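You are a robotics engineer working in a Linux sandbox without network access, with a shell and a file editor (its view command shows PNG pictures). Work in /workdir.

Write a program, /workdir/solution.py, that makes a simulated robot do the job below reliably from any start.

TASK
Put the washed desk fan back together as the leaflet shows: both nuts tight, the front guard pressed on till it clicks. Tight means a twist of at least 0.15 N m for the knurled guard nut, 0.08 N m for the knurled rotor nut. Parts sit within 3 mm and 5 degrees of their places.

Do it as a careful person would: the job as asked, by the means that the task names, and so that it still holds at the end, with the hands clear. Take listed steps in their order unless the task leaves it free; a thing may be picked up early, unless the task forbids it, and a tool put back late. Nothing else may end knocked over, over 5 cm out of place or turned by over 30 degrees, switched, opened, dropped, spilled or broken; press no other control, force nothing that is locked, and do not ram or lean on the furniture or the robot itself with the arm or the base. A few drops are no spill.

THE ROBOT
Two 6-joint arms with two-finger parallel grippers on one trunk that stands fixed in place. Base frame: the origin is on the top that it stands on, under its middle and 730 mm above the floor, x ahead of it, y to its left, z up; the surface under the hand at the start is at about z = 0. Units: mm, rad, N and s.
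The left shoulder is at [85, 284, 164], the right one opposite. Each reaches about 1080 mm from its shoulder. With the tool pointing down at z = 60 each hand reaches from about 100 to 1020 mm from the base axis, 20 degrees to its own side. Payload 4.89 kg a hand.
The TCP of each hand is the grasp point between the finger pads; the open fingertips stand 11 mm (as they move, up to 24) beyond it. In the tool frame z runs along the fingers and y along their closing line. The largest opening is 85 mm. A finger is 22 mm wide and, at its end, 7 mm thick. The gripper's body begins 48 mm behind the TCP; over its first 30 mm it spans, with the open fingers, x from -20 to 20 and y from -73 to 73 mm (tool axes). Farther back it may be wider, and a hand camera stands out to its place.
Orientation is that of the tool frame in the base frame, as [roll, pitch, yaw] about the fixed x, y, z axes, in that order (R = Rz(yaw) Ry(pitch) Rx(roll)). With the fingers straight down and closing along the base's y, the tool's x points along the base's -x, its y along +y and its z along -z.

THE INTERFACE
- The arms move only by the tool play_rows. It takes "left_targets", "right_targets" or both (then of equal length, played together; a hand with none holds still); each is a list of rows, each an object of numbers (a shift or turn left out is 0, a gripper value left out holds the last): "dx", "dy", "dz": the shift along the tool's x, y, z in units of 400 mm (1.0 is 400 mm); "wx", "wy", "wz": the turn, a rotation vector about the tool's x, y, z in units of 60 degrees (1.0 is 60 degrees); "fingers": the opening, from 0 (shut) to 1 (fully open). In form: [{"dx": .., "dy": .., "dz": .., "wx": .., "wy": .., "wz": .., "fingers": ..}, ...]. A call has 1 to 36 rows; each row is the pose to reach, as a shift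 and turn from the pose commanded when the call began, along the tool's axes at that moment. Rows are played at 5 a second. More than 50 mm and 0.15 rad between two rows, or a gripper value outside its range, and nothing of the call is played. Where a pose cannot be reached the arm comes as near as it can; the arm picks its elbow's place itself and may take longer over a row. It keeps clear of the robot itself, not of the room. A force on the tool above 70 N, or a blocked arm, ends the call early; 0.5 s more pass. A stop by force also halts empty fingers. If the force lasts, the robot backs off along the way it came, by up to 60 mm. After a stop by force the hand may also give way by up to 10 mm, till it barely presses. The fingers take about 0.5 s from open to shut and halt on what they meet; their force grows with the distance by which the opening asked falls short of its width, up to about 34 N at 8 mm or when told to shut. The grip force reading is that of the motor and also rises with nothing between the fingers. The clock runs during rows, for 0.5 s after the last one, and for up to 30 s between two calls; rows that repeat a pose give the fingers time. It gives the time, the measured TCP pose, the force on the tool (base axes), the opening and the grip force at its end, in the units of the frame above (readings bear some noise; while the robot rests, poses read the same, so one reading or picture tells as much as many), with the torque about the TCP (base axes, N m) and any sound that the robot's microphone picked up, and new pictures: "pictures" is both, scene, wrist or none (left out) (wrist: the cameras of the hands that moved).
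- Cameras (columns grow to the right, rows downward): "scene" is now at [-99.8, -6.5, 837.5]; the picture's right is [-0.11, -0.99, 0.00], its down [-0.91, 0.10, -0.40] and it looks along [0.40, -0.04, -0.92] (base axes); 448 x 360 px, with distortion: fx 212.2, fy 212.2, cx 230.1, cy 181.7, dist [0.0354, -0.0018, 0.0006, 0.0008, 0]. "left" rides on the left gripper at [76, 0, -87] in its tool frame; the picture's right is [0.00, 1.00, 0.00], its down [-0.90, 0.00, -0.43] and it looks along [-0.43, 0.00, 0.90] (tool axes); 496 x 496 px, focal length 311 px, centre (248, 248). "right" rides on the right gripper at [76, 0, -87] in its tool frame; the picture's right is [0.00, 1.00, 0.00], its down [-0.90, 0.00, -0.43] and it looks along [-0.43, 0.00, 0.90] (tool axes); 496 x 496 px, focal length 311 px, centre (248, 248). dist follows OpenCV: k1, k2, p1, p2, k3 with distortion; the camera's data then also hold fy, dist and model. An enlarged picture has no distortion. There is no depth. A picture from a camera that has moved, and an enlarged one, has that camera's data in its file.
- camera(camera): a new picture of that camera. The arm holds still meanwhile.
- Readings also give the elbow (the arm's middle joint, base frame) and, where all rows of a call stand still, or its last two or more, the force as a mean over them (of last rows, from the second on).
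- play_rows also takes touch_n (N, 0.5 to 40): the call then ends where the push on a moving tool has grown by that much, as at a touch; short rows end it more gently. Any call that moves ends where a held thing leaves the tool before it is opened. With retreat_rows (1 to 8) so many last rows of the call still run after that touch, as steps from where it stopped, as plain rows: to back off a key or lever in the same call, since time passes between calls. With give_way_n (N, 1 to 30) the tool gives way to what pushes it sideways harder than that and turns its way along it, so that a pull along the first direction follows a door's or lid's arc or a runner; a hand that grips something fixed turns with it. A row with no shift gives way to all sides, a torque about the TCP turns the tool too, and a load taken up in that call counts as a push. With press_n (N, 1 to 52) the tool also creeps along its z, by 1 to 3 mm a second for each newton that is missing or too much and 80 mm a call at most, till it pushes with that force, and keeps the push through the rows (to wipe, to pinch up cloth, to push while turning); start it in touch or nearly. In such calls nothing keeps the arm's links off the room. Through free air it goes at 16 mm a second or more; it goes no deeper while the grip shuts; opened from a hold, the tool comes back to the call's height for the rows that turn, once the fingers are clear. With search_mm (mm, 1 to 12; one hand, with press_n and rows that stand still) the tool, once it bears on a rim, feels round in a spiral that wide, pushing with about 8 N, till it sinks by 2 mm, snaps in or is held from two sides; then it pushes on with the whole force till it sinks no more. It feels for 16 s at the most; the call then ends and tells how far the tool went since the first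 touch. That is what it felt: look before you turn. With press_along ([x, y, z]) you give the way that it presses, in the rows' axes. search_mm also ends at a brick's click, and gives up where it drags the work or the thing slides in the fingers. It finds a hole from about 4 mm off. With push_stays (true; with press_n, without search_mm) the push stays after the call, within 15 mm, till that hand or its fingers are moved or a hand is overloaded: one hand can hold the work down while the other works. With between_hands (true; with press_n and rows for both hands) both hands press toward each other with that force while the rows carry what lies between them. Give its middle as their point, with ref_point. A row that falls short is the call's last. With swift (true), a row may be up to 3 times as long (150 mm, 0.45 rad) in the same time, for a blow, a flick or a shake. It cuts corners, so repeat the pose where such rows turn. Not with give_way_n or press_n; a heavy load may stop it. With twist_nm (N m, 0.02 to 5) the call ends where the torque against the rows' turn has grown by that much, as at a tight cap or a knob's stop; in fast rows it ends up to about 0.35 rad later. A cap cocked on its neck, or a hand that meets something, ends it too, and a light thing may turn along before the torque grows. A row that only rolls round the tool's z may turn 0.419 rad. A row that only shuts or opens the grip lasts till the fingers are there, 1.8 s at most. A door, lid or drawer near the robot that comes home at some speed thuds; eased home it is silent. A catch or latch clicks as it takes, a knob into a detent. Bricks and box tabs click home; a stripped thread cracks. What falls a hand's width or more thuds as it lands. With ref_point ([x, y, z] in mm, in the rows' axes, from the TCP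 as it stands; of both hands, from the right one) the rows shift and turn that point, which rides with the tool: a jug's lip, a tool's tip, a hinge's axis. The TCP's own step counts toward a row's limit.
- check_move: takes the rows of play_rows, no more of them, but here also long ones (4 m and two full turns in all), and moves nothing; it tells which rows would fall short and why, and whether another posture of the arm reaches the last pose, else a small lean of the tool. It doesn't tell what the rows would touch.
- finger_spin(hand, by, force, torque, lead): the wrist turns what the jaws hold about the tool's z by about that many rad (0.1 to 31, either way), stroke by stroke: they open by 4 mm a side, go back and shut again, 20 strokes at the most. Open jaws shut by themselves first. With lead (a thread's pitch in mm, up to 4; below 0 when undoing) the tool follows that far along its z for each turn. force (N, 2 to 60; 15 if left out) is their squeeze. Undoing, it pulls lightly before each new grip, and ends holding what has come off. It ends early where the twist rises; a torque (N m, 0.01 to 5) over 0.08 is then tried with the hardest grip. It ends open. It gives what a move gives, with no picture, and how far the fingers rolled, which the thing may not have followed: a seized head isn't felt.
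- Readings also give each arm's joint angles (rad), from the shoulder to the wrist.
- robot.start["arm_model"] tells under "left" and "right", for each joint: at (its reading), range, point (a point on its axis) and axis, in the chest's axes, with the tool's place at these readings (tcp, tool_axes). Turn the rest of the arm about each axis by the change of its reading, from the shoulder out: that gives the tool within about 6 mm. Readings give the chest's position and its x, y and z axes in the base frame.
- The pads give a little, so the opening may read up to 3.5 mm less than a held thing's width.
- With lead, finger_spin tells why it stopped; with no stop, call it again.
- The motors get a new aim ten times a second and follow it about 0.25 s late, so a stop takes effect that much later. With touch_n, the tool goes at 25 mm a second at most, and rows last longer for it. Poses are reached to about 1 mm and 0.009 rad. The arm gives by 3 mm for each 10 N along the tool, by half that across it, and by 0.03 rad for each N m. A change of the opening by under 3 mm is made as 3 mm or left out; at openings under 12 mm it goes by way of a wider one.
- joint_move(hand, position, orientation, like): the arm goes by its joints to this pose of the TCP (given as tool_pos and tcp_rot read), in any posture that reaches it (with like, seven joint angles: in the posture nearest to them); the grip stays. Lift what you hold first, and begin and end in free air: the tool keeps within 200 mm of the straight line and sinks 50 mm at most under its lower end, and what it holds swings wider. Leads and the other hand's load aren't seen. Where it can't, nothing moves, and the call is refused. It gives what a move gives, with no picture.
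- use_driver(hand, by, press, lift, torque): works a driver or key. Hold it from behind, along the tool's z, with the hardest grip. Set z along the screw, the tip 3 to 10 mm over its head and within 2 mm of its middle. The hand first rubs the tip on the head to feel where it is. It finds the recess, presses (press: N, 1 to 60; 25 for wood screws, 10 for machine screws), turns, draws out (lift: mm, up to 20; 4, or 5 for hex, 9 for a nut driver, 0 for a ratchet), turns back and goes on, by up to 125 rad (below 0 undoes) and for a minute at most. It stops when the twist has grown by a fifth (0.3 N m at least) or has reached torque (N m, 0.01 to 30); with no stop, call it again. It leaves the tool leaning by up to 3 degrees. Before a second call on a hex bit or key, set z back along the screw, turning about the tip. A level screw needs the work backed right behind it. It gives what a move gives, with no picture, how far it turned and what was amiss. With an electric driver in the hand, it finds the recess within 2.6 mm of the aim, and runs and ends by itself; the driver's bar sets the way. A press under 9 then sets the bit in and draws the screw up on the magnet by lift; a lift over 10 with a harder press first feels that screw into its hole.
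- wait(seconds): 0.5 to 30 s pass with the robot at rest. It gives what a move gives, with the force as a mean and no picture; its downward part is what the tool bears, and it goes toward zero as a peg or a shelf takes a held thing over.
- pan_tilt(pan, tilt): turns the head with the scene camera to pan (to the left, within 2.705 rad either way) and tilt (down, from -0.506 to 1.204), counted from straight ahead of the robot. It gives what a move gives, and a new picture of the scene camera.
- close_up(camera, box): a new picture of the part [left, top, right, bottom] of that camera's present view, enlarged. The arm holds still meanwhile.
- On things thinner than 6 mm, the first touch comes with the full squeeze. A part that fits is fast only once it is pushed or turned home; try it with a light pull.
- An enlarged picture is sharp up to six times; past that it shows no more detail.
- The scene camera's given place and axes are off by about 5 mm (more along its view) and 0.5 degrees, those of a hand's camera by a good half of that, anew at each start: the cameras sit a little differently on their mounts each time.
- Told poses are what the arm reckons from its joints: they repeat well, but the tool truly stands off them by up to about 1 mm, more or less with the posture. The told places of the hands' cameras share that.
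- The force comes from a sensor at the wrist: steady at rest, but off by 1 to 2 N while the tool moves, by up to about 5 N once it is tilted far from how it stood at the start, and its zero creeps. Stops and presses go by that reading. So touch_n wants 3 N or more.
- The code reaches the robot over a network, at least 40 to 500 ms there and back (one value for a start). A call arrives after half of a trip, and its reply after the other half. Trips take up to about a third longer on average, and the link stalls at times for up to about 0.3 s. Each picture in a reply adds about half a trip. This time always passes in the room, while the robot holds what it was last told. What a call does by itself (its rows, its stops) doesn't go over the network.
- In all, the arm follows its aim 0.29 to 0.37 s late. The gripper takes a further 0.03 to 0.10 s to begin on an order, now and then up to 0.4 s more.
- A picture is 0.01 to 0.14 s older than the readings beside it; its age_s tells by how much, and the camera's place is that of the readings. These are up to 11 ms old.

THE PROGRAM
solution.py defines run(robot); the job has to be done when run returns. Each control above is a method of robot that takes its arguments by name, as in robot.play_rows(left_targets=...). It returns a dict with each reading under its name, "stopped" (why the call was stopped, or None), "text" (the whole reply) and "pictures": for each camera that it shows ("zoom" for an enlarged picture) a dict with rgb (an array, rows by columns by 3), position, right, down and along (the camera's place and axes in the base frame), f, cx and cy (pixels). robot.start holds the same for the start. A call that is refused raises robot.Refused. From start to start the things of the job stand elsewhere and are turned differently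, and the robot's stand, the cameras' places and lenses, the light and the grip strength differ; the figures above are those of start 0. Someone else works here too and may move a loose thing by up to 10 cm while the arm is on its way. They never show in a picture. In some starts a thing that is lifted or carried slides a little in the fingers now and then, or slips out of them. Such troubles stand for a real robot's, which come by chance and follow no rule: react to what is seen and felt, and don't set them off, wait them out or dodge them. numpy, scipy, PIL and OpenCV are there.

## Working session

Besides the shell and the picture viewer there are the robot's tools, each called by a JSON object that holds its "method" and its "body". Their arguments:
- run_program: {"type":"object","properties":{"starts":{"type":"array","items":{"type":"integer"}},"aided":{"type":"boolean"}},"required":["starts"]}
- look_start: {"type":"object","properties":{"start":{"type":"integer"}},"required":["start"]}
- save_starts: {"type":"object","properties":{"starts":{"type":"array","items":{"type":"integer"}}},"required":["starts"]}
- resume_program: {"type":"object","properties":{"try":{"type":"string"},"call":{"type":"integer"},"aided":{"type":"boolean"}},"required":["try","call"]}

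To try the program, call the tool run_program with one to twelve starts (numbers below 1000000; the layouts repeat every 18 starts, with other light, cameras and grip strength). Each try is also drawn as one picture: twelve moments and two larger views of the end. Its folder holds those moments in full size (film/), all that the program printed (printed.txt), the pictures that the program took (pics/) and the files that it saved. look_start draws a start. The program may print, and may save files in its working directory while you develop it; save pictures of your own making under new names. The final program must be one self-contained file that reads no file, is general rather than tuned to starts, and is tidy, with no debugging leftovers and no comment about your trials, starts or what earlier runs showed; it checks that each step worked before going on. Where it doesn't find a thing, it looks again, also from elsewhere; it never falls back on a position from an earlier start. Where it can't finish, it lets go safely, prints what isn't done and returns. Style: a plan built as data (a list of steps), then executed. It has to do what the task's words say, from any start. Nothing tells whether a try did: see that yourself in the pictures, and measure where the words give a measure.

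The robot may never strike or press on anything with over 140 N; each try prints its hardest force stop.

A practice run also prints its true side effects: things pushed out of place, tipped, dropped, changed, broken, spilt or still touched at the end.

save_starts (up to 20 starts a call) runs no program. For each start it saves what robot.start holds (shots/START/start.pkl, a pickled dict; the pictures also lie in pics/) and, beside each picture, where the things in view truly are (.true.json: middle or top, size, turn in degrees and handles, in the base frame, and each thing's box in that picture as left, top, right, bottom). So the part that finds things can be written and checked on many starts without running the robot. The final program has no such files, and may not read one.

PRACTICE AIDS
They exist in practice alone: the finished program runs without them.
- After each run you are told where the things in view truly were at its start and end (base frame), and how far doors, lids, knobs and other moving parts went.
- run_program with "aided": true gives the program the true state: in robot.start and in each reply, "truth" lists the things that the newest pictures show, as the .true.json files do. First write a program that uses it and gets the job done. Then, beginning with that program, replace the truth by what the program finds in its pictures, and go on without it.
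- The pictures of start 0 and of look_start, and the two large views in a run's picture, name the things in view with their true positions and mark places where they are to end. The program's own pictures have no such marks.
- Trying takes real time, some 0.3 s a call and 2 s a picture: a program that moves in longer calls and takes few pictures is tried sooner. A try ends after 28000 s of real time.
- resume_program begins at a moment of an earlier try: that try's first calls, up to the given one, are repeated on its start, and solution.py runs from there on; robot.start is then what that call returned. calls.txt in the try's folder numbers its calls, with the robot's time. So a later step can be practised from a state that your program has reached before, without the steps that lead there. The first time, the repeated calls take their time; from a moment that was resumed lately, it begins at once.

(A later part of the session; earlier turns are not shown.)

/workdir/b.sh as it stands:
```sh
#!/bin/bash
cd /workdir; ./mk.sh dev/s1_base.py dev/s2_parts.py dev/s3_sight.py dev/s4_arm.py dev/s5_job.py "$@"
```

```bash
cd /workdir && sed -n 331,700p dev/s5_job.py
```

```text
        """Whether the part is level, on the fan's axis, and between its seat and that height."""
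        foot = place.foot - self.fan
        return part.seat - 2 < foot[2] < highest and length(foot[:2]) < 4 and place.axis[2] > np.cos(0.07)

    def put_on(self, arm, part):
        """Brings the load over the fan, lines it up and lowers it till it rests there."""
        self.carry(arm, self.fan + part.rest * UP, self.top + 22, [other.name for other in [STAND] + self.fitted])
        for _ in range(2):
            arm.measure_load()
            if arm.load.foot[2] > part.entry + 12:
                arm.slide(arm.bringing(self.fan + arm.load.foot[2] * UP))
                arm.slide(arm.bringing(self.fan + (part.entry + 6) * UP), touch_n=TOUCH)
                arm.measure_load()
            arm.settle(arm.bringing(self.fan + (part.entry + 4) * UP))
            if self.lower(arm, part):
                return True
            if arm.slide(shifted(arm.pose, (part.entry + 8 - arm.load.foot[2]) * UP), touch_n=PULL):
                break
        return False

    def lower(self, arm, part):
        """Lowers the load on its guide; where it catches, presses lightly, then feels round. Tells whether it rests."""
        for help_it in ({}, {"press_n": 9}, {"press_n": 9, "search_mm": 4}):
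            if help_it:
                arm.press(**help_it)
            depth = max(arm.load.foot[2] - part.rest + 3, 1)
            arm.play(arm.straight(shifted(arm.pose, -depth * UP), 2), touch_n=TOUCH)
            arm.measure_load()
            if self.is_on_guide(part, arm.load, part.rest + 1.5):
                return True
        return False

    def screw_down(self, arm, step):
        """Runs the nut down its thread a turn at a time, then tightens it."""
        part, at = step.part, arm.load.foot
        self.room.places[part.name], arm.held = arm.load, None
        arm.set_fingers(part.grip.opening)
        above = part.grip.low + fingertip(part.grip.width) + 0.5
        first, pushes = min(at[2] + 1, self.fan[2] + part.rest), [12, 24]
        for turns in range(9):
            z = max(first - (turns - 1) * THREAD_LEAD, self.fan[2] + part.seat) + above
            arm.stand_straight(np.array([*at[:2], z]))
            snug = self.link.ask("finger_spin", hand=arm.name, by=2 * np.pi, force=15, torque=0.08,
                                 lead=THREAD_LEAD)["stopped"]
            at = arm.pose.at
            if snug and pushes:
                arm.stand_straight(np.array([*at[:2], z - 0.5]))
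                if self.tighten(arm, part, step.twist, pushes.pop(0)):
                    self.note_fan(np.array([*arm.pose.at[:2], self.fan[2]]))
                    return self.release(arm, part, Place(self.fan + part.seat * UP, UP))
        raise Trouble(f"the {part.name} does not get tight")

    @staticmethod
    def tighten(arm, part, twist, push):
        """Turns the nut slowly till the wrist has twice felt well over the twist. Tells whether it did.

        The hand bears down meanwhile, so that the stand does not turn along.
        """
        arm.set_fingers(0)
        first, felt = arm.pose.axes, 0
        while felt < 2 and (left := 0.55 - turn_between(first, arm.pose.axes)[2]) > 0.1:
            at, axes = arm.pose
            angles = [0, 0, 0, *np.arange(0.02, min(left, 0.4), 0.02)]
            felt += arm.play([Pose(at, turn(-angle * UP) @ axes) for angle in angles],
                             press_n=push, twist_nm=TWIST_MARGIN * twist)
        arm.set_fingers(part.grip.opening)
        return felt > 0

    def press_home(self, arm, step):
        """Presses the guard on till it clicks."""
        for push in (22, 32, 42):
            arm.press(press_n=push)
            if self.link.sounds.count("snap"):
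                break
        if not self.link.sounds.count("snap"):
            raise Trouble(f"the {step.part.name} does not click")
        self.release(arm, step.part, arm.load)

    def leave(self, arm, step):
        self.release(arm, step.part, arm.load)

    def check(self, arm, step):
        """Looks whether the part sits at its place."""
        seat = Place(self.fan + step.part.seat * UP, UP)
        fit = find_near(self.views_round(arm, ROUND, step.part, seat), step.part, seat, ON_FAN)
        self.room.places[step.part.name] = fit.place
        off = fit.place.foot - seat.foot
        if (fit.support < LEAST_SUPPORT or length(off[:2]) > 5 or abs(off[2]) > 2.2
                or angle_between(fit.place.axis, UP) > 0.07):
            raise Trouble(f"the {step.part.name} does not sit at its place")

    def attempt(self, step):
        """Fits the step's part, from wherever it is seen to be."""
        part = step.part
        place = self.survey(step) and self.room.places[part.name]
        guided = place and self.is_on_guide(part, place, part.entry + 2)
        if part is ROTOR_NUT and part in self.mislaid and not guided and (not place or 90 < place.foot[2] < 145):
            return self.reach_under_rotor(part)
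        if not place:
            raise Trouble(f"the {part.name} is not found")
        for other in self.loose:
            lies = self.room.places.get(other.name)
            if lies and lowest(other, lies) > 2 and not (guided and other is part):
                self.set_aside(other)
        arm = self.arm_for(part)
        if not self.fitted and not arm.other.mount.any():
            self.learn_camera(arm.other)
        self.make_room(arm)
        if guided:
            self.take_hold(arm, part)
            rests = self.lower(arm, part)
        else:
            if not self.fitted and not arm.mount.any():
                self.learn_camera(arm)
            else:
                self.measure_fan(arm, step)
            self.fetch(arm, part)
            rests = self.put_on(arm, part)
        if not rests:
            raise Trouble(f"the {part.name} does not go on")
        step.fasten(self, arm, step)
        self.check(arm, step)
        self.fitted.append(part)

    def reach_under_rotor(self, part):
        """Takes the rotor off again, to get at a part that has fallen in among the blades."""
        self.fitted.remove(ROTOR)
        self.set_aside(ROTOR)
        self.find_on_fan(part)

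    def let_go(self):
        """Puts down whatever is held, and takes the hands up and clear."""
        for arm in self.arms:
            if arm.held and arm.reading("opening") > 0.4 * arm.held.grip.width:
                with suppress(Trouble):
                    self.lift(arm)
                    self.put_down(arm)
            arm.held = None
            with suppress(Trouble):
                if arm.pose.at[2] < 300:
                    arm.set_fingers(min(arm.reading("opening") + 15, FULL_OPENING))
                    arm.slide(backed_off(arm.pose, 50))
            for _ in range(2):
                with suppress(Trouble):
                    arm.travel([[lookouts[arm.name]] for lookouts in LOOKOUTS])
                    break
                with suppress(Trouble):
                    arm.back_out()

    def follow(self, plan):
        """Takes the first step that isn't done, again and again, till all are done or too much has gone wrong."""
        for _ in range(len(plan) + SETBACKS):
            if len(self.fitted) == len(plan):
                break
            step = plan[len(self.fitted)]
            try:
                self.attempt(step)
            except Trouble as trouble:
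                print(f"{step.part.name}: {trouble}")
                self.mislaid = [part for part in PARTS.values() if part.name in self.homes]
                self.let_go()
        self.let_go()


def raised(things, part):
    """Edges or patches of a part, told from the stand's underside once the part is on the fan."""
    return [thing._replace(z=thing.z + part.seat) for thing in things]


def fan_showing(edges):
    """The fan with its back guard on, known by that guard's rim and by these further edges."""
    return STAND._replace(edges=edges + raised(BACK_GUARD.edges[:2], BACK_GUARD),
                          patches=raised([Patch("wires", 75, 24, 1), Patch("wires", 104, 24, 0)], BACK_GUARD))


# "fan" is how the fan looks before the step; "twist" is the least that makes a nut tight.
Step = namedtuple("Step", "part fan fasten twist", defaults=(Job.leave, None))
PLAN = [
    Step(BACK_GUARD, STAND),
    Step(GUARD_NUT, fan_showing(STAND.edges[3:]), Job.screw_down, twist=0.15),
    Step(ROTOR, fan_showing(STAND.edges[5:] + raised(GUARD_NUT.edges[:2], GUARD_NUT))),
    Step(ROTOR_NUT, fan_showing(STAND.edges[7:] + raised(ROTOR.edges[:3], ROTOR)), Job.screw_down, twist=0.08),
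    Step(FRONT_GUARD, fan_showing(raised(ROTOR_NUT.edges, ROTOR_NUT)), Job.press_home),
]


def run(robot):
    job = Job(robot)
    job.follow(PLAN)
    missing = [step.part.name for step in PLAN if step.part not in job.fitted]
    print("Not done: " + ", ".join(missing) if missing else "The fan is together.")
```

```bash
cd /workdir && ./b.sh && wc -l solution.py && (OMP_NUM_THREADS=1 OPENBLAS_NUM_THREADS=1 timeout 500 python3 dev/dry.py [0,1] 2>&1 | tail -20); cat dev/wrap.py; cat dev/m2.py dev/drop.py
```

```text
1490 solution.py
4 0 cpu8 |back gu detour7(0s) |guard n detour7(0s) |rotor |rotor n |front g
6 0 cpu6 |back gu |guard n detour7(0s) |rotor |rotor n |front g
8 0 cpu4 |back gu detour8(0s) |guard n |rotor |rotor n |front g
14 0 cpu4 |back gu detour8(0s) |guard n |rotor |rotor n |front g
4 1 cpu5 |back gu |guard n detour7(0s) |rotor |rotor n |front g
6 1 cpu7 |back gu |guard n detour8(0s) detour6(0s) |rotor |rotor n detour7(0s) |front g
8 1 cpu4 |back gu detour8(0s) |guard n |rotor |rotor n |front g
14 1 cpu4 |back gu detour8(0s) |guard n |rotor |rotor n |front g


# ---- DEV ----
import pickle, time, traceback, functools
np.set_printoptions(precision=1,suppress=True,linewidth=200)
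TN={'desk fan stand':'stand','white back guard':'back guard','knurled guard nut':'guard nut','fan rotor':'rotor','knurled rotor nut':'rotor nut','blue front guard':'front guard'}
LOG=open('trace.txt','w'); DEPTH=[0]; REC=[None]
def say(*a):
    r=REC[0]; print(f'[{len(r.log)} t{r.clock:.0f}]'+' '*DEPTH[0],*a,file=LOG,flush=True)
class Rec:
    def __init__(s,robot):
        s.r=robot; s.start=robot.start; s.Refused=robot.Refused; s.log=[]; s.T={}; s.tag=None; s.clock=0; s.note(robot.start)
    def note(s,r):
        s.clock=r.get('clock',s.clock)
        for t in r.get('truth',[]):
            if t['name'] in TN: s.T[TN[t['name']]]=t
    def __getattr__(s,name):
        def f(**k):
            try: r=getattr(s.r,name)(**k)
            except s.Refused as e: s.log.append((len(s.log)+1,name,dict(k,tag=s.tag),{})); say('REFUSED',name,e); raise
            s.note(r); s.log.append((len(s.log)+1,name,dict(k,tag=s.tag),r))
            if r.get('heard'): say('HEARD',r['heard'])
            if name=='finger_spin': h=k['hand']; say('spin',r.get('fingers rolled'),r['stopped'],np.array(r[h+'_tool_pos']),np.array(r[h+'_tcp_rot'])*57.3)
            elif r.get('stopped'): h='left' if 'left_targets' in k else 'right'; say('stop',r['stopped'][:70],np.array(r[h+'_tool_pos']),r[h+'_force'],'yaw',round(r[h+'_tcp_rot'][2]*57.3,1))
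            if name=='check_move' and 'fall short' in r['text']: say('short',[l for l in r['text'].split('\n') if 'short' in l][0][:170])
            return r
        return f
    def true(s,n):
        t=s.T.get(n)
        if not t: return ''
        p=np.array(t['centre'][:2]+[t['foot_top_z'][0] if t['tilt']<12 else t['centre'][2]],float)
        if n=='rotor': a=np.radians(t['yaw']); p[:2]+=-6.7*np.array([np.cos(a),np.sin(a)])
        return f"T{p} tilt {t['tilt']} yaw {t['yaw']}"
def fmt(v):
    if isinstance(v,Fit): return f'{fmt(v.place)} s{v.support:.2f}'
    if isinstance(v,Place): return f'{v.foot} {np.degrees(angle_between(v.axis,UP)):.1f}deg'
    if isinstance(v,Pose): return f'{v.at} lean {np.degrees(angle_between(v.axes[:,2],-UP)):.0f} yaw {np.degrees(np.arctan2(-v.axes[0,1],v.axes[1,1])):.0f}'
    if isinstance(v,Part) or isinstance(v,Arm): return v.name
    if isinstance(v,Step): return v.part.name
    if isinstance(v,(float,np.floating)): return f'{v:.2f}'
    if isinstance(v,(np.ndarray,int,bool,np.bool_,str)) or v is None: return str(v)
    if isinstance(v,list) and v and isinstance(v[0],Pose): return fmt(v[0])
    return '.'
def traced(owner,name,enter=True,after=None):
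    raw=owner[name] if isinstance(owner,dict) else owner.__dict__[name]; static=isinstance(raw,staticmethod); f=raw.__func__ if static else raw
    @functools.wraps(f)
    def g(*a,**k):
        args=' '.join(x for x in map(fmt,a) if x!='.'); old=REC[0].tag
        if enter: say('>',name,args); REC[0].tag=name+' '+args
        DEPTH[0]+=1; t0=time.process_time()
        try: r=f(*a,**k)
        except Trouble as e: DEPTH[0]-=1; say('!',name,e); raise
        finally: REC[0].tag=old
        DEPTH[0]-=1
        if after: say('<',name,after(r,*a),f'cpu{time.process_time()-t0:.1f}' if time.process_time()-t0>2 else '')
        return r
    if isinstance(owner,dict): owner[name]=g
    else: setattr(owner,name,staticmethod(g) if static else g)
G=globals()
_fn=find_near; QUIET=[0]
def find_near(v,p,*a):
    r=_fn(v,p,*a)
    if not QUIET[0]: say('< find_near',f'{p.name} {fmt(r)} d{misfit_of(v,p,r):.2f} {REC[0].true(p.name)}')
    return r
_bo=best_of
def best_of(fits):
    if isinstance(fits,list): return _bo(fits)
    QUIET[0]=1; fits=sorted(fits,key=lambda f:-f.support); QUIET[0]=0
    if not fits: return UNSEEN
    other=[f for f in fits if angle_between(f.place.axis,fits[0].place.axis)>0.6]
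    LAST[0]=f'(next {other[0].support:.2f} {np.degrees(angle_between(other[0].place.axis,UP)):.0f}deg)' if other else ''
    return fits[0]
LAST=['']
traced(Job,'refit',False,lambda r,j,v,p,*a:f'{p.name} {fmt(r)} {LAST[0]} d{misfit_of(v,p,r):.2f} {REC[0].true(p.name)}')
traced(G,'find_fallen',False,lambda r,v,p,*a:f'{p.name} '+' | '.join(f'{fmt(x)} d{misfit_of(v,p,x):.2f}' for x in r)+f' {REC[0].true(p.name)}')
_det=Arm.detours
def detours(s,*a):
    for x in _det(s,*a): say('detour',len(x)); yield x
Arm.detours=detours
STATES=[]; _att=Job.attempt
def attempt(j,step):
    STATES.append(dict(call=len(REC[0].log)+OFFSET[0],step=step.part.name,places={n:tuple(p) for n,p in j.room.places.items()},leaflet=j.room.leaflet and tuple(j.room.leaflet),wall=j.room.left_wall,fitted=[p.name for p in j.fitted],mislaid=[p.name for p in j.mislaid],homes=dict(j.homes),mounts=[a.mount.copy() for a in j.arms],sounds=list(j.link.sounds),
       readings={k:v for k,v in j.link.readings.items() if k not in('pictures','truth','text')}))
    pickle.dump(STATES,open('states.pkl','wb')); say('STATE',len(STATES)-1)
    return _att(j,step)
Job.attempt=attempt; OFFSET=[0]
traced(Arm,'press'); traced(Arm,'back_out')
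traced(Arm,'travel',False,lambda r,a,*_:f'{a.name} {fmt(r)}')
#traced(Arm,'twist',False,lambda r,a,*_:f'{r:.2f} F{a.reading("force")} yaw {a.reading("tcp_rot")[2]}')
traced(Arm,'measure_load',False,lambda r,a:f'in hand {a.in_hand.foot} {a.in_hand.axis[:2]*57.3} open {a.reading("opening")}')
traced(Job,'measure_fan')
traced(Job,'learn_camera',True,lambda r,j,a:f'{j.fan} mount {a.mount*[1,1,1,1e3,1e3,1e3]} {REC[0].true("stand")}')
if 'peek' in Job.__dict__: traced(Job,'peek',False,lambda r,j,*a:f'{r.place.foot-j.fan} s{r.support:.2f}')
traced(Job,'find_surroundings',False,lambda r,j,v:f'{j.room.leaflet and j.room.leaflet.at} wall {j.room.left_wall}')
for n in [n for n in ('attempt','survey','take_hold','put_down','put_on','screw_down','tighten','press_home','check','let_go','release','carry','find_on_fan','set_aside','reach_under_rotor','lift','lower') if n in Job.__dict__]: traced(Job,n)
PLAN[:]=[s._replace(fasten=getattr(Job,s.fasten.__name__)) for s in PLAN]
_run=run
def run(robot):
    REC[0]=rec=Rec(robot)
    try: _run(rec)
    except Exception: traceback.print_exc(file=LOG); print(traceback.format_exc()[-600:])
    finally:
        LOG.flush(); print('sim time',rec.clock,'calls',len(rec.log))
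        for x in rec.log:
            for p in x[3].get('pictures',{}).values(): p['rgb']=cv2.imencode('.jpg',np.asarray(p['rgb']),[1,95])[1]
        pickle.dump(rec.log,open('log.pkl','wb'))
MODES={'guard nut':['over','over','tumble'],'rotor nut':['over','over','tumble']}

# forced drops, to practise the recovery
DROPPED=set(); ARMED=[None]; RND=[None]
_put=Job.put_on; _play=Arm.play
def put_on(j,arm,part):
    if RND[0] is None: RND[0]=np.random.default_rng(int(np.asarray(j.link.robot.start['pictures']['scene']['rgb']).sum()) if 'scene' in j.link.robot.start.get('pictures',{}) else 0)
    ARMED[0]=j if part.name not in DROPPED and part.name in MODES else None
    try: return _put(j,arm,part)
    finally: ARMED[0]=None
def play(arm,poses,opening=None,**o):
    j=ARMED[0]
    if j is None or len(poses)<5: return _play(arm,poses,opening,**o)
    ARMED[0]=None; part=arm.held; DROPPED.add(part.name); R=RND[0]; mode=R.choice(MODES[part.name])
    feet=np.array([out_of_tool(p,arm.in_hand).foot for p in poses]); d=length((feet-j.fan)[:,:2])
    if mode=='tumble':
        at,ax=arm.pose; ok=[g for s in (-1,1) for g in [Pose(at+R.uniform(40,70)*UP,ax@turn([0,s*R.uniform(.6,.85),0]))] if arm.clearance(arm.straight(g)).min()>3]; ok and _play(arm,arm.straight(ok[0])); poses=[arm.pose]*3; k=0
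    else:
        want=R.uniform(0,100 if part.radius<30 else 120); k=int(np.argmax((d<=want)&(feet[:,2]>150))) if mode=='over' else R.integers(2,len(poses)-1)
        if mode=='over' and R.uniform()<.2: poses=poses+[poses[-1]]*3; k=len(poses)-3
        k=max(k-1,0)
    if k>12: _play(arm,poses[:k-10]); poses=poses[k-10:]; k=10
    poses=(poses+[poses[-1]]*3)[:k+2]; rows=arm.rows(poses)
    for r in rows[arm.name+'_targets'][k:]: r['fingers']=min(part.grip.opening+10,85)/85
    arm.link.ask('play_rows',**rows); say('DROP',mode,part.name,arm.load.foot-j.fan); arm.link.ask('wait',seconds=1.5); arm.held=None
    if part is BACK_GUARD or part is FRONT_GUARD: arm.slide(backed_off(arm.pose,30))
    raise Trouble('forced drop '+mode)
Job.put_on=put_on; Arm.play=play
```

{"method": "run_program", "body": {"starts": [79,80,81,82,83,84,85,86,87,88]}}

```text
start 79: the program ran to its end; ended at 903 s after 404 calls; force stops 0; side effects: none; picture: runs/036_start79/film.png
truly, at the start (base frame, mm): desk fan stand middle [258.0, 107.0, 83.0], turned -20.0 degrees; white back guard middle [265.0, 300.0, 20.0], turned -90.0 degrees; fan rotor middle [352.0, -346.0, 13.0], turned -30.0 degrees; knurled guard nut middle [187.0, 453.0, 7.0], turned -5.0 degrees; knurled rotor nut middle [328.0, 457.0, 10.0], turned -69.0 degrees; blue front guard middle [271.0, -109.0, 30.0], turned -95.0 degrees; domino middle [545.0, -30.0, 4.0], turned -122.0 degrees; domino middle [550.0, -100.0, 4.0], turned -69.0 degrees; domino middle [605.0, -85.0, 4.0], turned -104.0 degrees; domino middle [600.0, -15.0, 4.0], turned -82.0 degrees; leaflet middle [484.0, 278.0, 133.0], turned -84.0 degrees; domino middle [590.0, -145.0, 4.0], turned -20.0 degrees; domino middle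 [530.0, -165.0, 4.0], turned 10.0 degrees; domino middle [605.0, -210.0, 4.0], turned 5.0 degrees; pack of cards middle [580.0, -280.0, 10.0], turned -78.0 degrees; harmonica middle [490.0, -315.0, 11.0], turned -98.0 degrees
truly, at the end (base frame, mm): desk fan stand middle [254.0, 110.0, 83.0], turned -20.0 degrees; white back guard middle [254.0, 110.0, 125.0], turned -136.0 degrees; fan rotor middle [259.0, 114.0, 140.0], turned 45.0 degrees; knurled guard nut middle [254.0, 110.0, 114.0], turned -46.0 degrees; knurled rotor nut middle [254.0, 110.0, 163.0], turned 159.0 degrees; blue front guard middle [254.0, 110.0, 168.0], turned -64.0 degrees; leaflet middle [484.0, 278.0, 133.0], turned -84.0 degrees; stand fan plug middle [649.0, -590.0, 190.0], turned -90.0 degrees; harmonica middle [490.0, -315.0, 11.0], turned -98.0 degrees
The fan is together.

start 80: the program ran to its end; ended at 1231 s after 535 calls; force stops 0; side effects: none; picture: runs/036_start80/film.png
truly, at the start (base frame, mm): desk fan stand middle [292.0, 114.0, 83.0], turned -67.0 degrees; white back guard middle [265.0, 300.0, 20.0], turned -90.0 degrees; fan rotor middle [213.0, -330.0, 13.0], turned 24.0 degrees; knurled guard nut middle [185.0, 459.0, 7.0], turned -139.0 degrees; knurled rotor nut middle [330.0, 425.0, 10.0], turned -122.0 degrees; blue front guard middle [202.0, -99.0, 30.0], turned -98.0 degrees; leaflet middle [512.0, 326.0, 133.0], turned -88.0 degrees; domino middle [545.0, -30.0, 4.0], turned -122.0 degrees; domino middle [600.0, -15.0, 4.0], turned -82.0 degrees; domino middle [550.0, -100.0, 4.0], turned -69.0 degrees; domino middle [605.0, -85.0, 4.0], turned -104.0 degrees; domino middle [590.0, -145.0, 4.0], turned -20.0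 degrees; domino middle [530.0, -165.0, 4.0], turned 10.0 degrees; domino middle [605.0, -210.0, 4.0], turned 5.0 degrees; pack of cards middle [580.0, -280.0, 10.0], turned -78.0 degrees; harmonica middle [490.0, -315.0, 11.0], turned -98.0 degrees
truly, at the end (base frame, mm): desk fan stand middle [286.0, 119.0, 83.0], turned -69.0 degrees; white back guard middle [286.0, 119.0, 125.0], turned -121.0 degrees; fan rotor middle [286.0, 126.0, 140.0], turned 85.0 degrees; knurled guard nut middle [286.0, 119.0, 114.0], turned -129.0 degrees; knurled rotor nut middle [286.0, 119.0, 163.0], turned 179.0 degrees; blue front guard middle [286.0, 119.0, 168.0], turned -81.0 degrees; leaflet middle [512.0, 326.0, 133.0], turned -88.0 degrees; stand fan plug middle [649.0, -590.0, 190.0], turned -90.0 degrees; harmonica middle [490.0, -315.0, 11.0], turned -98.0 degrees
back guard: the back guard is not seen in the fingers
front guard: the front guard left the fingers
The fan is together.

start 81: the program ran to its end; ended at 1097 s after 425 calls; force stops 0; side effects: none; picture: runs/036_start81/film.png
truly, at the start (base frame, mm): desk fan stand middle [359.0, 13.0, 83.0], turned -104.0 degrees; white back guard middle [341.0, 199.0, 20.0], turned -89.0 degrees; fan rotor middle [426.0, -425.0, 13.0], turned -80.0 degrees; knurled guard nut middle [181.0, 294.0, 7.0], turned -95.0 degrees; knurled rotor nut middle [383.0, 398.0, 10.0], turned 125.0 degrees; blue front guard middle [428.0, -197.0, 30.0], turned -103.0 degrees; leaflet middle [625.0, 197.0, 133.0], turned -88.0 degrees; domino middle [630.0, -265.0, 4.0], turned 10.0 degrees; harmonica middle [590.0, -415.0, 11.0], turned -98.0 degrees; pack of cards middle [680.0, -380.0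, 10.0], turned -78.0 degrees; domino middle [705.0, -310.0, 4.0], turned 5.0 degrees; domino middle [690.0, -245.0, 4.0], turned -20.0 degrees; domino middle [650.0, -200.0, 4.0], turned -69.0 degrees; succulent middle [675.0, -500.0, 53.0], turned -90.0 degrees; domino middle [705.0, -185.0, 4.0], turned -104.0 degrees; domino middle [645.0, -130.0, 4.0], turned -122.0 degrees
truly, at the end (base frame, mm): desk fan stand middle [355.0, 16.0, 83.0], turned -105.0 degrees; white back guard middle [355.0, 16.0, 125.0], turned -121.0 degrees; fan rotor middle [361.0, 14.0, 140.0], turned -20.0 degrees; knurled guard nut middle [355.0, 16.0, 114.0], turned -137.0 degrees; knurled rotor nut middle [355.0, 16.0, 163.0], turned 64.0 degrees; blue front guard middle [355.0, 16.0, 168.0], turned -73.0 degrees
The fan is together.

start 82: the program ran to its end; ended at 913 s after 435 calls; force stops 0; side effects: none; picture: runs/036_start82/film.png
truly, at the start (base frame, mm): desk fan stand middle [208.0, 6.0, 83.0], turned -20.0 degrees; white back guard middle [288.0, 207.0, 20.0], turned -88.0 degrees; fan rotor middle [373.0, -414.0, 13.0], turned -79.0 degrees; knurled rotor nut middle [332.0, 353.0, 10.0], turned 40.0 degrees; blue front guard middle [184.0, -204.0, 30.0], turned -94.0 degrees; leaflet middle [511.0, 231.0, 133.0], turned -84.0 degrees; domino middle [530.0, -265.0, 4.0], turned 10.0 degrees; domino middle [590.0, -245.0, 4.0], turned -20.0 degrees; domino middle [605.0, -310.0, 4.0], turned 5.0 degrees; pack of cards middle [580.0, -380.0, 10.0], turned -78.0 degrees; domino middle [550.0, -200.0, 4.0], turned -69.0 degrees; harmonica middle [490.0, -415.0, 11.0], turned -98.0 degrees; domino middle [605.0, -185.0, 4.0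], turned -104.0 degrees; domino middle [545.0, -130.0, 4.0], turned -122.0 degrees; succulent middle [575.0, -500.0, 53.0], turned -90.0 degrees; domino middle [600.0, -115.0, 4.0], turned -82.0 degrees
truly, at the end (base frame, mm): desk fan stand middle [206.0, 12.0, 83.0], turned -17.0 degrees; white back guard middle [206.0, 11.0, 125.0], turned -131.0 degrees; fan rotor middle [212.0, 11.0, 140.0], turned 1.0 degrees; knurled guard nut middle [206.0, 12.0, 114.0], turned -93.0 degrees; knurled rotor nut middle [206.0, 12.0, 163.0], turned -29.0 degrees; blue front guard middle [206.0, 11.0, 168.0], turned -64.0 degrees; leaflet middle [511.0, 231.0, 133.0], turned -84.0 degrees
The fan is together.

start 83: the program ran to its end; ended at 873 s after 428 calls; force stops 0; side effects: none; picture: runs/036_start83/film.png
truly, at the start (base frame, mm): desk fan stand middle [256.0, 64.0, 83.0], turned 177.0 degrees; white back guard middle [185.0, 237.0, 20.0], turned -92.0 degrees; fan rotor middle [299.0, -370.0, 13.0], turned 175.0 degrees; knurled rotor nut middle [267.0, 386.0, 10.0], turned -75.0 degrees; blue front guard middle [172.0, -139.0, 30.0], turned -99.0 degrees; leaflet middle [461.0, 255.0, 133.0], turned -95.0 degrees; domino middle [540.0, -195.0, 4.0], turned -20.0 degrees; domino middle [500.0, -150.0, 4.0], turned -69.0 degrees; domino middle [480.0, -215.0, 4.0], turned 10.0 degrees; domino middle [555.0, -135.0, 4.0], turned -104.0 degrees; domino middle [555.0, -260.0, 4.0], turned 5.0 degrees; nail brush middle [495.0, 555.0, 17.0], turned -10.0 degrees; domino middle [495.0, -80.0, 4.0], turned -122.0 degrees; domino middle [550.0, -65.0, 4.0], turned -82.0 degrees; pack of cards middle [530.0, -330.0, 10.0], turned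 -78.0 degrees; harmonica middle [440.0, -365.0, 11.0], turned -98.0 degrees
truly, at the end (base frame, mm): desk fan stand middle [251.0, 68.0, 83.0], turned 177.0 degrees; white back guard middle [251.0, 67.0, 125.0], turned -154.0 degrees; fan rotor middle [248.0, 61.0, 140.0], turned -110.0 degrees; knurled guard nut middle [251.0, 68.0, 114.0], turned -38.0 degrees; knurled rotor nut middle [251.0, 68.0, 163.0], turned -135.0 degrees; blue front guard middle [251.0, 67.0, 168.0], turned -84.0 degrees; leaflet middle [461.0, 255.0, 133.0], turned -95.0 degrees; harmonica middle [440.0, -365.0, 11.0], turned -98.0 degrees; stand fan plug middle [599.0, -640.0, 190.0], turned -90.0 degrees; succulent middle [525.0, -450.0, 53.0], turned -90.0 degrees
The fan is together.

start 84: the program ran to its end; ended at 957 s after 399 calls; force stops 0; side effects: none; picture: runs/036_start84/film.png
truly, at the start (base frame, mm): desk fan stand middle [355.0, 61.0, 83.0], turned -106.0 degrees; white back guard middle [257.0, 256.0, 20.0], turned -91.0 degrees; fan rotor middle [290.0, -368.0, 13.0], turned 136.0 degrees; knurled guard nut middle [268.0, 391.0, 7.0], turned -62.0 degrees; knurled rotor nut middle [379.0, 419.0, 10.0], turned -68.0 degrees; blue front guard middle [300.0, -139.0, 30.0], turned -85.0 degrees; leaflet middle [566.0, 242.0, 133.0], turned -89.0 degrees; domino middle [600.0, -150.0, 4.0], turned -69.0 degrees; domino middle [580.0, -215.0, 4.0], turned 10.0 degrees; domino middle [595.0, -80.0, 4.0], turned -122.0 degrees; domino middle [640.0, -195.0, 4.0], turned -20.0 degrees; domino middle [655.0, -135.0, 4.0], turned -104.0 degrees; domino middle [650.0, -65.0, 4.0], turned -82.0 degrees; domino middle [655.0, -260.0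, 4.0], turned 5.0 degrees; pack of cards middle [630.0, -330.0, 10.0], turned -78.0 degrees; harmonica middle [540.0, -365.0, 11.0], turned -98.0 degrees
truly, at the end (base frame, mm): desk fan stand middle [352.0, 64.0, 83.0], turned -108.0 degrees; white back guard middle [352.0, 63.0, 125.0], turned -138.0 degrees; fan rotor middle [346.0, 60.0, 140.0], turned -149.0 degrees; knurled guard nut middle [352.0, 64.0, 114.0], turned -141.0 degrees; knurled rotor nut middle [352.0, 64.0, 163.0], turned -127.0 degrees; blue front guard middle [352.0, 63.0, 168.0], turned -55.0 degrees; leaflet middle [566.0, 242.0, 133.0], turned -89.0 degrees
The fan is together.

start 85: the program ran to its end; ended at 884 s after 394 calls; force stops 0; side effects: none; picture: runs/036_start85/film.png
truly, at the start (base frame, mm): desk fan stand middle [315.0, 53.0, 83.0], turned -79.0 degrees; white back guard middle [234.0, 263.0, 20.0], turned -94.0 degrees; fan rotor middle [314.0, -345.0, 13.0], turned -113.0 degrees; knurled guard nut middle [302.0, 404.0, 7.0], turned 165.0 degrees; knurled rotor nut middle [392.0, 419.0, 10.0], turned -78.0 degrees; blue front guard middle [279.0, -136.0, 30.0], turned -1.0 degrees; leaflet middle [529.0, 274.0, 133.0], turned -90.0 degrees; domino middle [595.0, -80.0, 4.0], turned -122.0 degrees; domino middle [600.0, -150.0, 4.0], turned -69.0 degrees; nail brush middle [595.0, 555.0, 17.0], turned -10.0 degrees; domino middle [580.0, -215.0, 4.0], turned 10.0 degrees; domino middle [650.0, -65.0, 4.0], turned -82.0 degrees; domino middle [655.0, -135.0, 4.0], turned -104.0 degrees; domino middle [640.0, -195.0, 4.0], turned -20.0 degrees
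truly, at the end (base frame, mm): desk fan stand middle [309.0, 57.0, 83.0], turned -82.0 degrees; white back guard middle [309.0, 56.0, 125.0], turned -125.0 degrees; fan rotor middle [313.0, 51.0, 140.0], turned -52.0 degrees; knurled guard nut middle [309.0, 57.0, 114.0], turned 75.0 degrees; knurled rotor nut middle [309.0, 57.0, 163.0], turned -138.0 degrees; blue front guard middle [309.0, 56.0, 168.0], turned 29.0 degrees; leaflet middle [529.0, 274.0, 133.0], turned -90.0 degrees
The fan is together.

start 86: the program ran to its end; ended at 1140 s after 488 calls; force stops 0; side effects: none; picture: runs/036_start86/film.png
truly, at the start (base frame, mm): desk fan stand middle [290.0, 103.0, 83.0], turned -84.0 degrees; white back guard middle [233.0, 303.0, 20.0], turned -89.0 degrees; fan rotor middle [245.0, -348.0, 13.0], turned -3.0 degrees; knurled guard nut middle [245.0, 432.0, 7.0], turned 8.0 degrees; knurled rotor nut middle [329.0, 477.0, 10.0], turned -122.0 degrees; blue front guard middle [184.0, -108.0, 30.0], turned -72.0 degrees; domino middle [550.0, -100.0, 4.0], turned -69.0 degrees; domino middle [545.0, -30.0, 4.0], turned -122.0 degrees; domino middle [530.0, -165.0, 4.0], turned 10.0 degrees; domino middle [605.0, -85.0, 4.0], turned -104.0 degrees; domino middle [590.0, -145.0, 4.0], turned -20.0 degrees; domino middle [600.0, -15.0, 4.0], turned -82.0 degrees; domino middle [605.0, -210.0, 4.0], turned 5.0 degrees; nail brush middle [545.0, 605.0, 17.0], turned -10.0 degrees; pack of cards middle [580.0, -280.0, 10.0], turned -78.0 degrees; harmonica middle [490.0, -315.0, 11.0], turned -98.0 degrees
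truly, at the end (base frame, mm): desk fan stand middle [285.0, 106.0, 83.0], turned -81.0 degrees; white back guard middle [285.0, 106.0, 125.0], turned -130.0 degrees; fan rotor middle [287.0, 112.0, 140.0], turned 77.0 degrees; knurled guard nut middle [285.0, 106.0, 114.0], turned -75.0 degrees; knurled rotor nut middle [285.0, 106.0, 163.0], turned 174.0 degrees; blue front guard middle [285.0, 106.0, 168.0], turned -57.0 degrees; leaflet middle [504.0, 285.0, 133.0], turned -94.0 degrees; stand fan plug middle [649.0, -590.0, 190.0], turned -90.0 degrees; harmonica middle [490.0, -315.0, 11.0], turned -98.0 degrees
rotor nut: the rotor nut does not go on
The fan is together.

start 87: the program ran to its end; ended at 1603 s after 1189 calls; force stops 0; side effects: none; picture: runs/036_start87/film.png
truly, at the start (base frame, mm): desk fan stand middle [380.0, -6.0, 83.0], turned -89.0 degrees; white back guard middle [335.0, 210.0, 20.0], turned -92.0 degrees; fan rotor middle [341.0, -449.0, 13.0], turned 180.0 degrees; knurled guard nut middle [198.0, 329.0, 7.0], turned -61.0 degrees; knurled rotor nut middle [399.0, 378.0, 10.0], turned -102.0 degrees; blue front guard middle [363.0, -219.0, 30.0], turned -103.0 degrees; leaflet middle [613.0, 216.0, 133.0], turned -93.0 degrees; harmonica middle [590.0, -415.0, 11.0], turned -98.0 degrees; pack of cards middle [680.0, -380.0, 10.0], turned -78.0 degrees; succulent middle [675.0, -500.0, 53.0], turned -90.0 degrees; domino middle [630.0, -265.0, 4.0], turned 10.0 degrees; domino middle [705.0, -310.0, 4.0], turned 5.0 degrees; domino middle [690.0, -245.0, 4.0], turned -20.0 degrees; domino middle [650.0, -200.0, 4.0], turned -69.0 degrees; stand fan plug middle [749.0, -690.0, 190.0],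 turned -90.0 degrees; domino middle [705.0, -185.0, 4.0], turned -104.0 degrees
truly, at the end (base frame, mm): desk fan stand middle [372.0, -8.0, 83.0], turned -93.0 degrees; white back guard middle [372.0, -8.0, 125.0], turned -128.0 degrees; fan rotor middle [155.0, -102.0, 13.0], turned -167.0 degrees; knurled guard nut middle [372.0, -8.0, 114.0], turned -107.0 degrees; knurled rotor nut middle [399.0, 378.0, 10.0], turned -102.0 degrees; blue front guard middle [363.0, -219.0, 30.0], turned -103.0 degrees; leaflet middle [613.0, 216.0, 133.0], turned -93.0 degrees
rotor: the rotor left the fingers
rotor: the rotor does not go on
rotor: the rotor left the fingers
rotor: the fingers do not get round the rotor
rotor: the fingers do not get round the rotor
rotor: the rotor left the fingers
rotor: the fingers do not get round the rotor
rotor: the fingers do not get round the rotor
rotor: the fingers do not get round the rotor
rotor: the fingers do not get round the rotor
rotor: the fingers do not get round the rotor
rotor: the fingers do not get round the rotor
rotor: the rotor does not go on
rotor: the rotor does not go on
rotor: the rotor does not go on
Not done: rotor, rotor nut, front guard

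start 88: the program ran to its end; ended at 918 s after 413 calls; force stops 0; side effects: none; picture: runs/036_start88/film.png
truly, at the start (base frame, mm): desk fan stand middle [328.0, 10.0, 83.0], turned 81.0 degrees; white back guard middle [343.0, 206.0, 20.0], turned -88.0 degrees; fan rotor middle [423.0, -383.0, 13.0], turned 73.0 degrees; knurled guard nut middle [222.0, 347.0, 7.0], turned -118.0 degrees; knurled rotor nut middle [440.0, 351.0, 10.0], turned -82.0 degrees; blue front guard middle [317.0, -182.0, 30.0], turned -83.0 degrees; leaflet middle [601.0, 184.0, 133.0], turned -98.0 degrees; domino middle [650.0, -200.0, 4.0], turned -69.0 degrees; domino middle [630.0, -265.0, 4.0], turned 10.0 degrees; domino middle [645.0, -130.0, 4.0], turned -122.0 degrees; domino middle [690.0, -245.0, 4.0], turned -20.0 degrees; domino middle [705.0, -185.0, 4.0], turned -104.0 degrees; domino middle [700.0, -115.0, 4.0], turned -82.0 degrees; domino middle [705.0, -310.0, 4.0], turned 5.0 degrees; harmonica middle [590.0, -415.0, 11.0], turned -98.0 degrees; pack of cards middle [680.0, -380.0, 10.0], turned -78.0 degrees
truly, at the end (base frame, mm): desk fan stand middle [323.0, 14.0, 83.0], turned 82.0 degrees; white back guard middle [323.0, 14.0, 125.0], turned -119.0 degrees; fan rotor middle [319.0, 19.0, 140.0], turned 133.0 degrees; knurled guard nut middle [323.0, 14.0, 114.0], turned -174.0 degrees; knurled rotor nut middle [323.0, 14.0, 163.0], turned -142.0 degrees; blue front guard middle [323.0, 14.0, 168.0], turned -53.0 degrees; leaflet middle [601.0, 184.0, 133.0], turned -98.0 degrees
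The fan is together.
```

View /workdir/runs/036_start87/film.png

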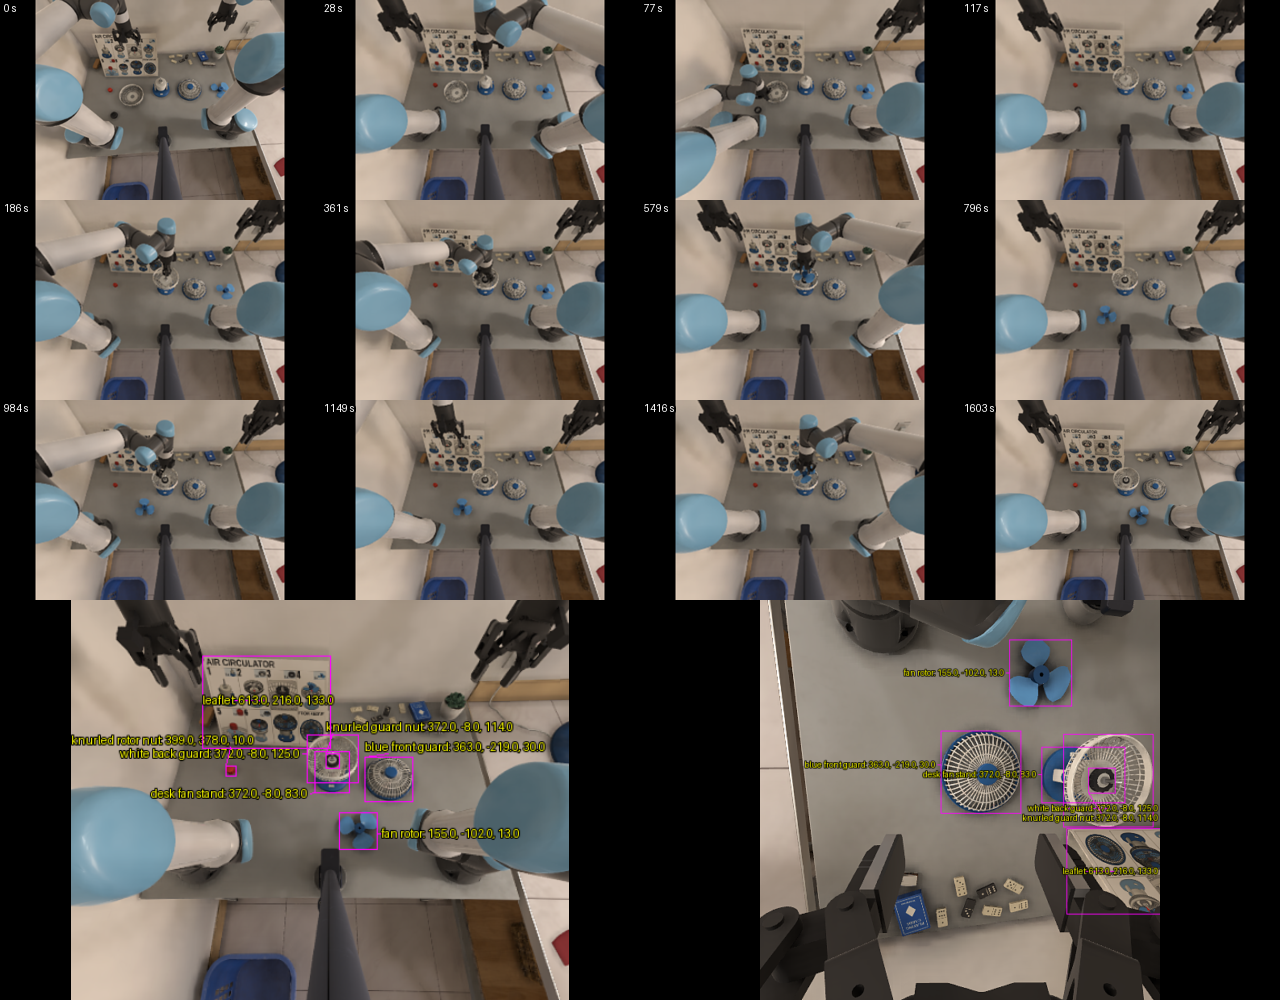

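```bash
cd /workdir && cp solution.py bak/solution_036.py && mkdir -p bak/036 && cp dev/s?_*.py bak/036/ && ls runs/036_start87 && ls runs/036_start87/pics | wc -l && head -c 1500 runs/036_start87/calls.txt && cat dev/off.py
```

```text
calls.txt
film
film.png
pics
printed.txt
solution.py
898
1 0.1 s check_move
2 2.6 s play_rows
3 2.7 s check_move
4 5.0 s play_rows
5 5.0 s camera
6 5.3 s camera
7 6.5 s pan_tilt
8 6.7 s close_up
9 8.2 s close_up
10 8.4 s close_up
11 9.3 s close_up
12 9.6 s close_up
13 11.0 s close_up
14 11.2 s close_up
15 11.9 s close_up
16 12.2 s close_up
17 13.5 s close_up
18 14.4 s close_up
19 15.2 s close_up
20 16.1 s close_up
21 16.3 s close_up
22 17.0 s check_move
23 22.5 s play_rows
24 24.0 s play_rows
25 24.1 s close_up
26 24.3 s close_up
27 24.6 s check_move
28 27.2 s play_rows
29 27.3 s close_up
30 27.6 s close_up
31 27.8 s check_move
32 30.5 s play_rows
33 30.6 s close_up
34 30.8 s close_up
35 31.1 s check_move
36 33.8 s play_rows
37 33.9 s close_up
38 34.1 s close_up
39 34.4 s check_move
40 37.0 s play_rows
41 37.1 s close_up
42 37.4 s close_up
43 38.2 s check_move
44 41.9 s play_rows
45 43.0 s play_rows
46 43.1 s check_move
47 48.5 s play_rows
48 49.8 s play_rows
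49 49.9 s close_up
50 50.2 s close_up
51 50.4 s check_move
52 53.1 s play_rows
53 53.2 s close_up
54 53.4 s close_up
55 53.7 s check_move
56 56.3 s play_rows
57 56.4 s close_up
58 56.6 s close_up
59 56.9 s check_move
60 59.6 s play_rows
61 59.7 s close_up
62 59.9 s close_up
63 60.2 s check_move
64 62.9 s play_rows
65 63.0 s close_up
66 63.2 s close_up
67 65.5 s play_rows
68 65.6 s check_move
69 68.5 s play_rows
70 68.5 s close_up
71 68.8 s close_up
72 69.5 s check_move
73 70.8 s play_rows
74 70.9 s close_up
75 71.3 s close_up
76 74.5 s play_rows
77 74.6 s camera
78 74.8 s closimport pickle,glob,time,sys,os
exec(''.join(open(f'/workdir/dev/{f}.py').read() for f in ('s1_base','s2_parts','s3_sight','s4_arm','s5_job')))
np.set_printoptions(precision=2,suppress=True,linewidth=200)
TN={'desk fan stand':'stand','white back guard':'back guard','knurled guard nut':'guard nut','fan rotor':'rotor','knurled rotor nut':'rotor nut','blue front guard':'front guard','leaflet':'leaflet'}
class Rb: pass
_r=Rb(); _r.start=pickle.load(open('/workdir/shots/0/start.pkl','rb'))
LK=Link(_r); ROOM=Room(); ARMS={n:Arm(LK,ROOM,n) for n in('left','right')}; ARMS['left'].other=ARMS['right']; ARMS['right'].other=ARMS['left']
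def mkview(entry,key,distance,mount=None):
    n,name,k,r=entry; LK.readings.update(r)
    cam=k.get('camera',key) if key=='zoom' else key
    balls=ARMS['left'].hulls()+ARMS['right'].hulls()+hulls_of(MAST)
    v=View(r['pictures'][key],balls,distance,*(() if cam=='scene' else (ARMS[cam].pose.axes,np.zeros(6) if mount is None else mount)))
    v.rgb=r['pictures'][key]['rgb']; v.cam=cam; v.n=n
    return v
def tplace(t):
    p=np.array(t['centre'][:2]+[t['foot_top_z'][0]],float)
    if t['name']=='fan rotor': a=np.radians(t['yaw']); p[:2]+=-6.7*np.array([np.cos(a),np.sin(a)])+0.*np.array([-np.sin(a),np.cos(a)])
    return Place(p,UP)
def draw(v,items=(),mask=True):
    im=np.array(v.rgb).copy()
    if mask: im[v.free==0]=(im[v.free==0]*.6+[60,0,60]).astype(np.uint8)
    for edges,place in items:
        for e in edges:
            P,N,sh=outline(e,place,v,int(np.clip(4*e.radius,32,96))); P=P[sh]
            for u in v.project(P): cv2.circle(im,tuple(int(round(x*4)) for x in np.clip(u,-1e4,1e4)),3,(0,255,0),-1,cv2.LINE_AA,2)
    return im
def sheet(ims,cols,out='/workdir/pics/a.png',scale=1):
    h=max(i.shape[0] for i in ims); w=max(i.shape[1] for i in ims); M=np.zeros((h*((len(ims)+cols-1)//cols),w*cols,3),np.uint8)
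    for k,i in enumerate(ims): M[k//cols*h:k//cols*h+i.shape[0],k%cols*w:k%cols*w+i.shape[1]]=i if i.ndim==3 else (np.clip(i,0,1)*255)[...,None]
    cv2.imwrite(out,cv2.resize(M[...,::-1],None,fx=scale,fy=scale,interpolation=cv2.INTER_AREA))

def load(d):
    L=pickle.load(open(d+'/log.pkl','rb')); acc={}; out=[]
    for n,name,k,r in L:
        for p in r.get('pictures',{}).values():
            if np.ndim(p['rgb'])<3: p['rgb']=cv2.imdecode(p['rgb'],1)
        acc.update({a:b for a,b in r.items() if a not in('pictures','truth')}); r=dict(acc,**r); out.append((n,name,k,r))
    return out
def truth(entry): return {TN[t['name']]:t for t in entry[3].get('truth',[]) if t['name'] in TN}

def vw(L,n,point,mount=None):
    x=L[n-1]; key=list(x[3]['pictures'])[0]; d=length(np.array(x[3]['pictures'][key]['position'])-point)
    return mkview(x,key,d,mount)
def pics(L,a,b): return [x[0] for x in L[a-1:b] if x[3].get('pictures')]
```

```bash
cd /workdir && ./b.sh dev/wrap.py && cat t.sh
```

```text
#!/bin/bash
# t.sh run start : trace without survey noise
cd /workdir; awk '/> survey/{s=1} /> (learn_camera|measure_fan|take_hold|let_go|set_aside|reach)|! /{s=0} !(s&&/find_near|refit|travel/)' runs/$1_start$2/trace.txt | grep -v '< travel' | sed 's/stopped in row [0-9]* ([a-z]* hand): the force on the tool changed by as much/TOUCH/; s/  */ /g' | cut -c1-${3:-170}
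```

{"method": "run_program", "body": {"starts": [87,86], "aided": true}}

```text
start 87: the program ran to its end; ended at 916 s after 476 calls; force stops 0; side effects: none; picture: runs/037_start87/film.png
truly, at the start (base frame, mm): desk fan stand middle [380.0, -6.0, 83.0], turned -89.0 degrees; white back guard middle [335.0, 210.0, 20.0], turned -92.0 degrees; fan rotor middle [341.0, -449.0, 13.0], turned 180.0 degrees; knurled guard nut middle [198.0, 329.0, 7.0], turned -61.0 degrees; knurled rotor nut middle [399.0, 378.0, 10.0], turned -102.0 degrees; blue front guard middle [363.0, -219.0, 30.0], turned -103.0 degrees; leaflet middle [613.0, 216.0, 133.0], turned -93.0 degrees; harmonica middle [590.0, -415.0, 11.0], turned -98.0 degrees; pack of cards middle [680.0, -380.0, 10.0], turned -78.0 degrees; succulent middle [675.0, -500.0, 53.0], turned -90.0 degrees; domino middle [630.0, -265.0, 4.0], turned 10.0 degrees; domino middle [705.0, -310.0, 4.0], turned 5.0 degrees; domino middle [690.0, -245.0, 4.0], turned -20.0 degrees; domino middle [650.0, -200.0, 4.0], turned -69.0 degrees; stand fan plug middle [749.0, -690.0, 190.0], turned -90.0 degrees; domino middle [705.0, -185.0, 4.0], turned -104.0 degrees
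truly, at the end (base frame, mm): desk fan stand middle [376.0, -3.0, 83.0], turned -90.0 degrees; white back guard middle [377.0, -4.0, 125.0], turned -122.0 degrees; fan rotor middle [374.0, -10.0, 140.0], turned -110.0 degrees; knurled guard nut middle [376.0, -3.0, 114.0], turned -104.0 degrees; knurled rotor nut middle [376.0, -3.0, 163.0], turned 71.0 degrees; blue front guard middle [377.0, -4.0, 168.0], turned -73.0 degrees; leaflet middle [613.0, 216.0, 133.0], turned -93.0 degrees
rotor nut: the rotor nut left the fingers
The fan is together.
sim time 916.4 calls 476

start 86: the program ran to its end; ended at 989 s after 424 calls; force stops 0; side effects: none; picture: runs/037_start86/film.png
truly, at the start (base frame, mm): desk fan stand middle [290.0, 103.0, 83.0], turned -84.0 degrees; white back guard middle [233.0, 303.0, 20.0], turned -89.0 degrees; fan rotor middle [245.0, -348.0, 13.0], turned -3.0 degrees; knurled guard nut middle [245.0, 432.0, 7.0], turned 8.0 degrees; knurled rotor nut middle [329.0, 477.0, 10.0], turned -122.0 degrees; blue front guard middle [184.0, -108.0, 30.0], turned -72.0 degrees; domino middle [550.0, -100.0, 4.0], turned -69.0 degrees; domino middle [545.0, -30.0, 4.0], turned -122.0 degrees; domino middle [530.0, -165.0, 4.0], turned 10.0 degrees; domino middle [605.0, -85.0, 4.0], turned -104.0 degrees; domino middle [590.0, -145.0, 4.0], turned -20.0 degrees; domino middle [600.0, -15.0, 4.0], turned -82.0 degrees; domino middle [605.0, -210.0, 4.0], turned 5.0 degrees; nail brush middle [545.0, 605.0, 17.0], turned -10.0 degrees; pack of cards middle [580.0, -280.0, 10.0], turned -78.0 degrees; harmonica middle [490.0, -315.0, 11.0], turned -98.0 degrees
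truly, at the end (base frame, mm): desk fan stand middle [284.0, 108.0, 83.0], turned -84.0 degrees; white back guard middle [283.0, 108.0, 125.0], turned -139.0 degrees; fan rotor middle [286.0, 114.0, 140.0], turned 74.0 degrees; knurled guard nut middle [284.0, 108.0, 114.0], turned -63.0 degrees; knurled rotor nut middle [284.0, 108.0, 163.0], turned 164.0 degrees; blue front guard middle [283.0, 108.0, 168.0], turned -57.0 degrees; leaflet middle [504.0, 285.0, 133.0], turned -94.0 degrees; stand fan plug middle [649.0, -590.0, 190.0], turned -90.0 degrees; harmonica middle [490.0, -315.0, 11.0], turned -98.0 degrees
The fan is together.
sim time 989.1 calls 424
```

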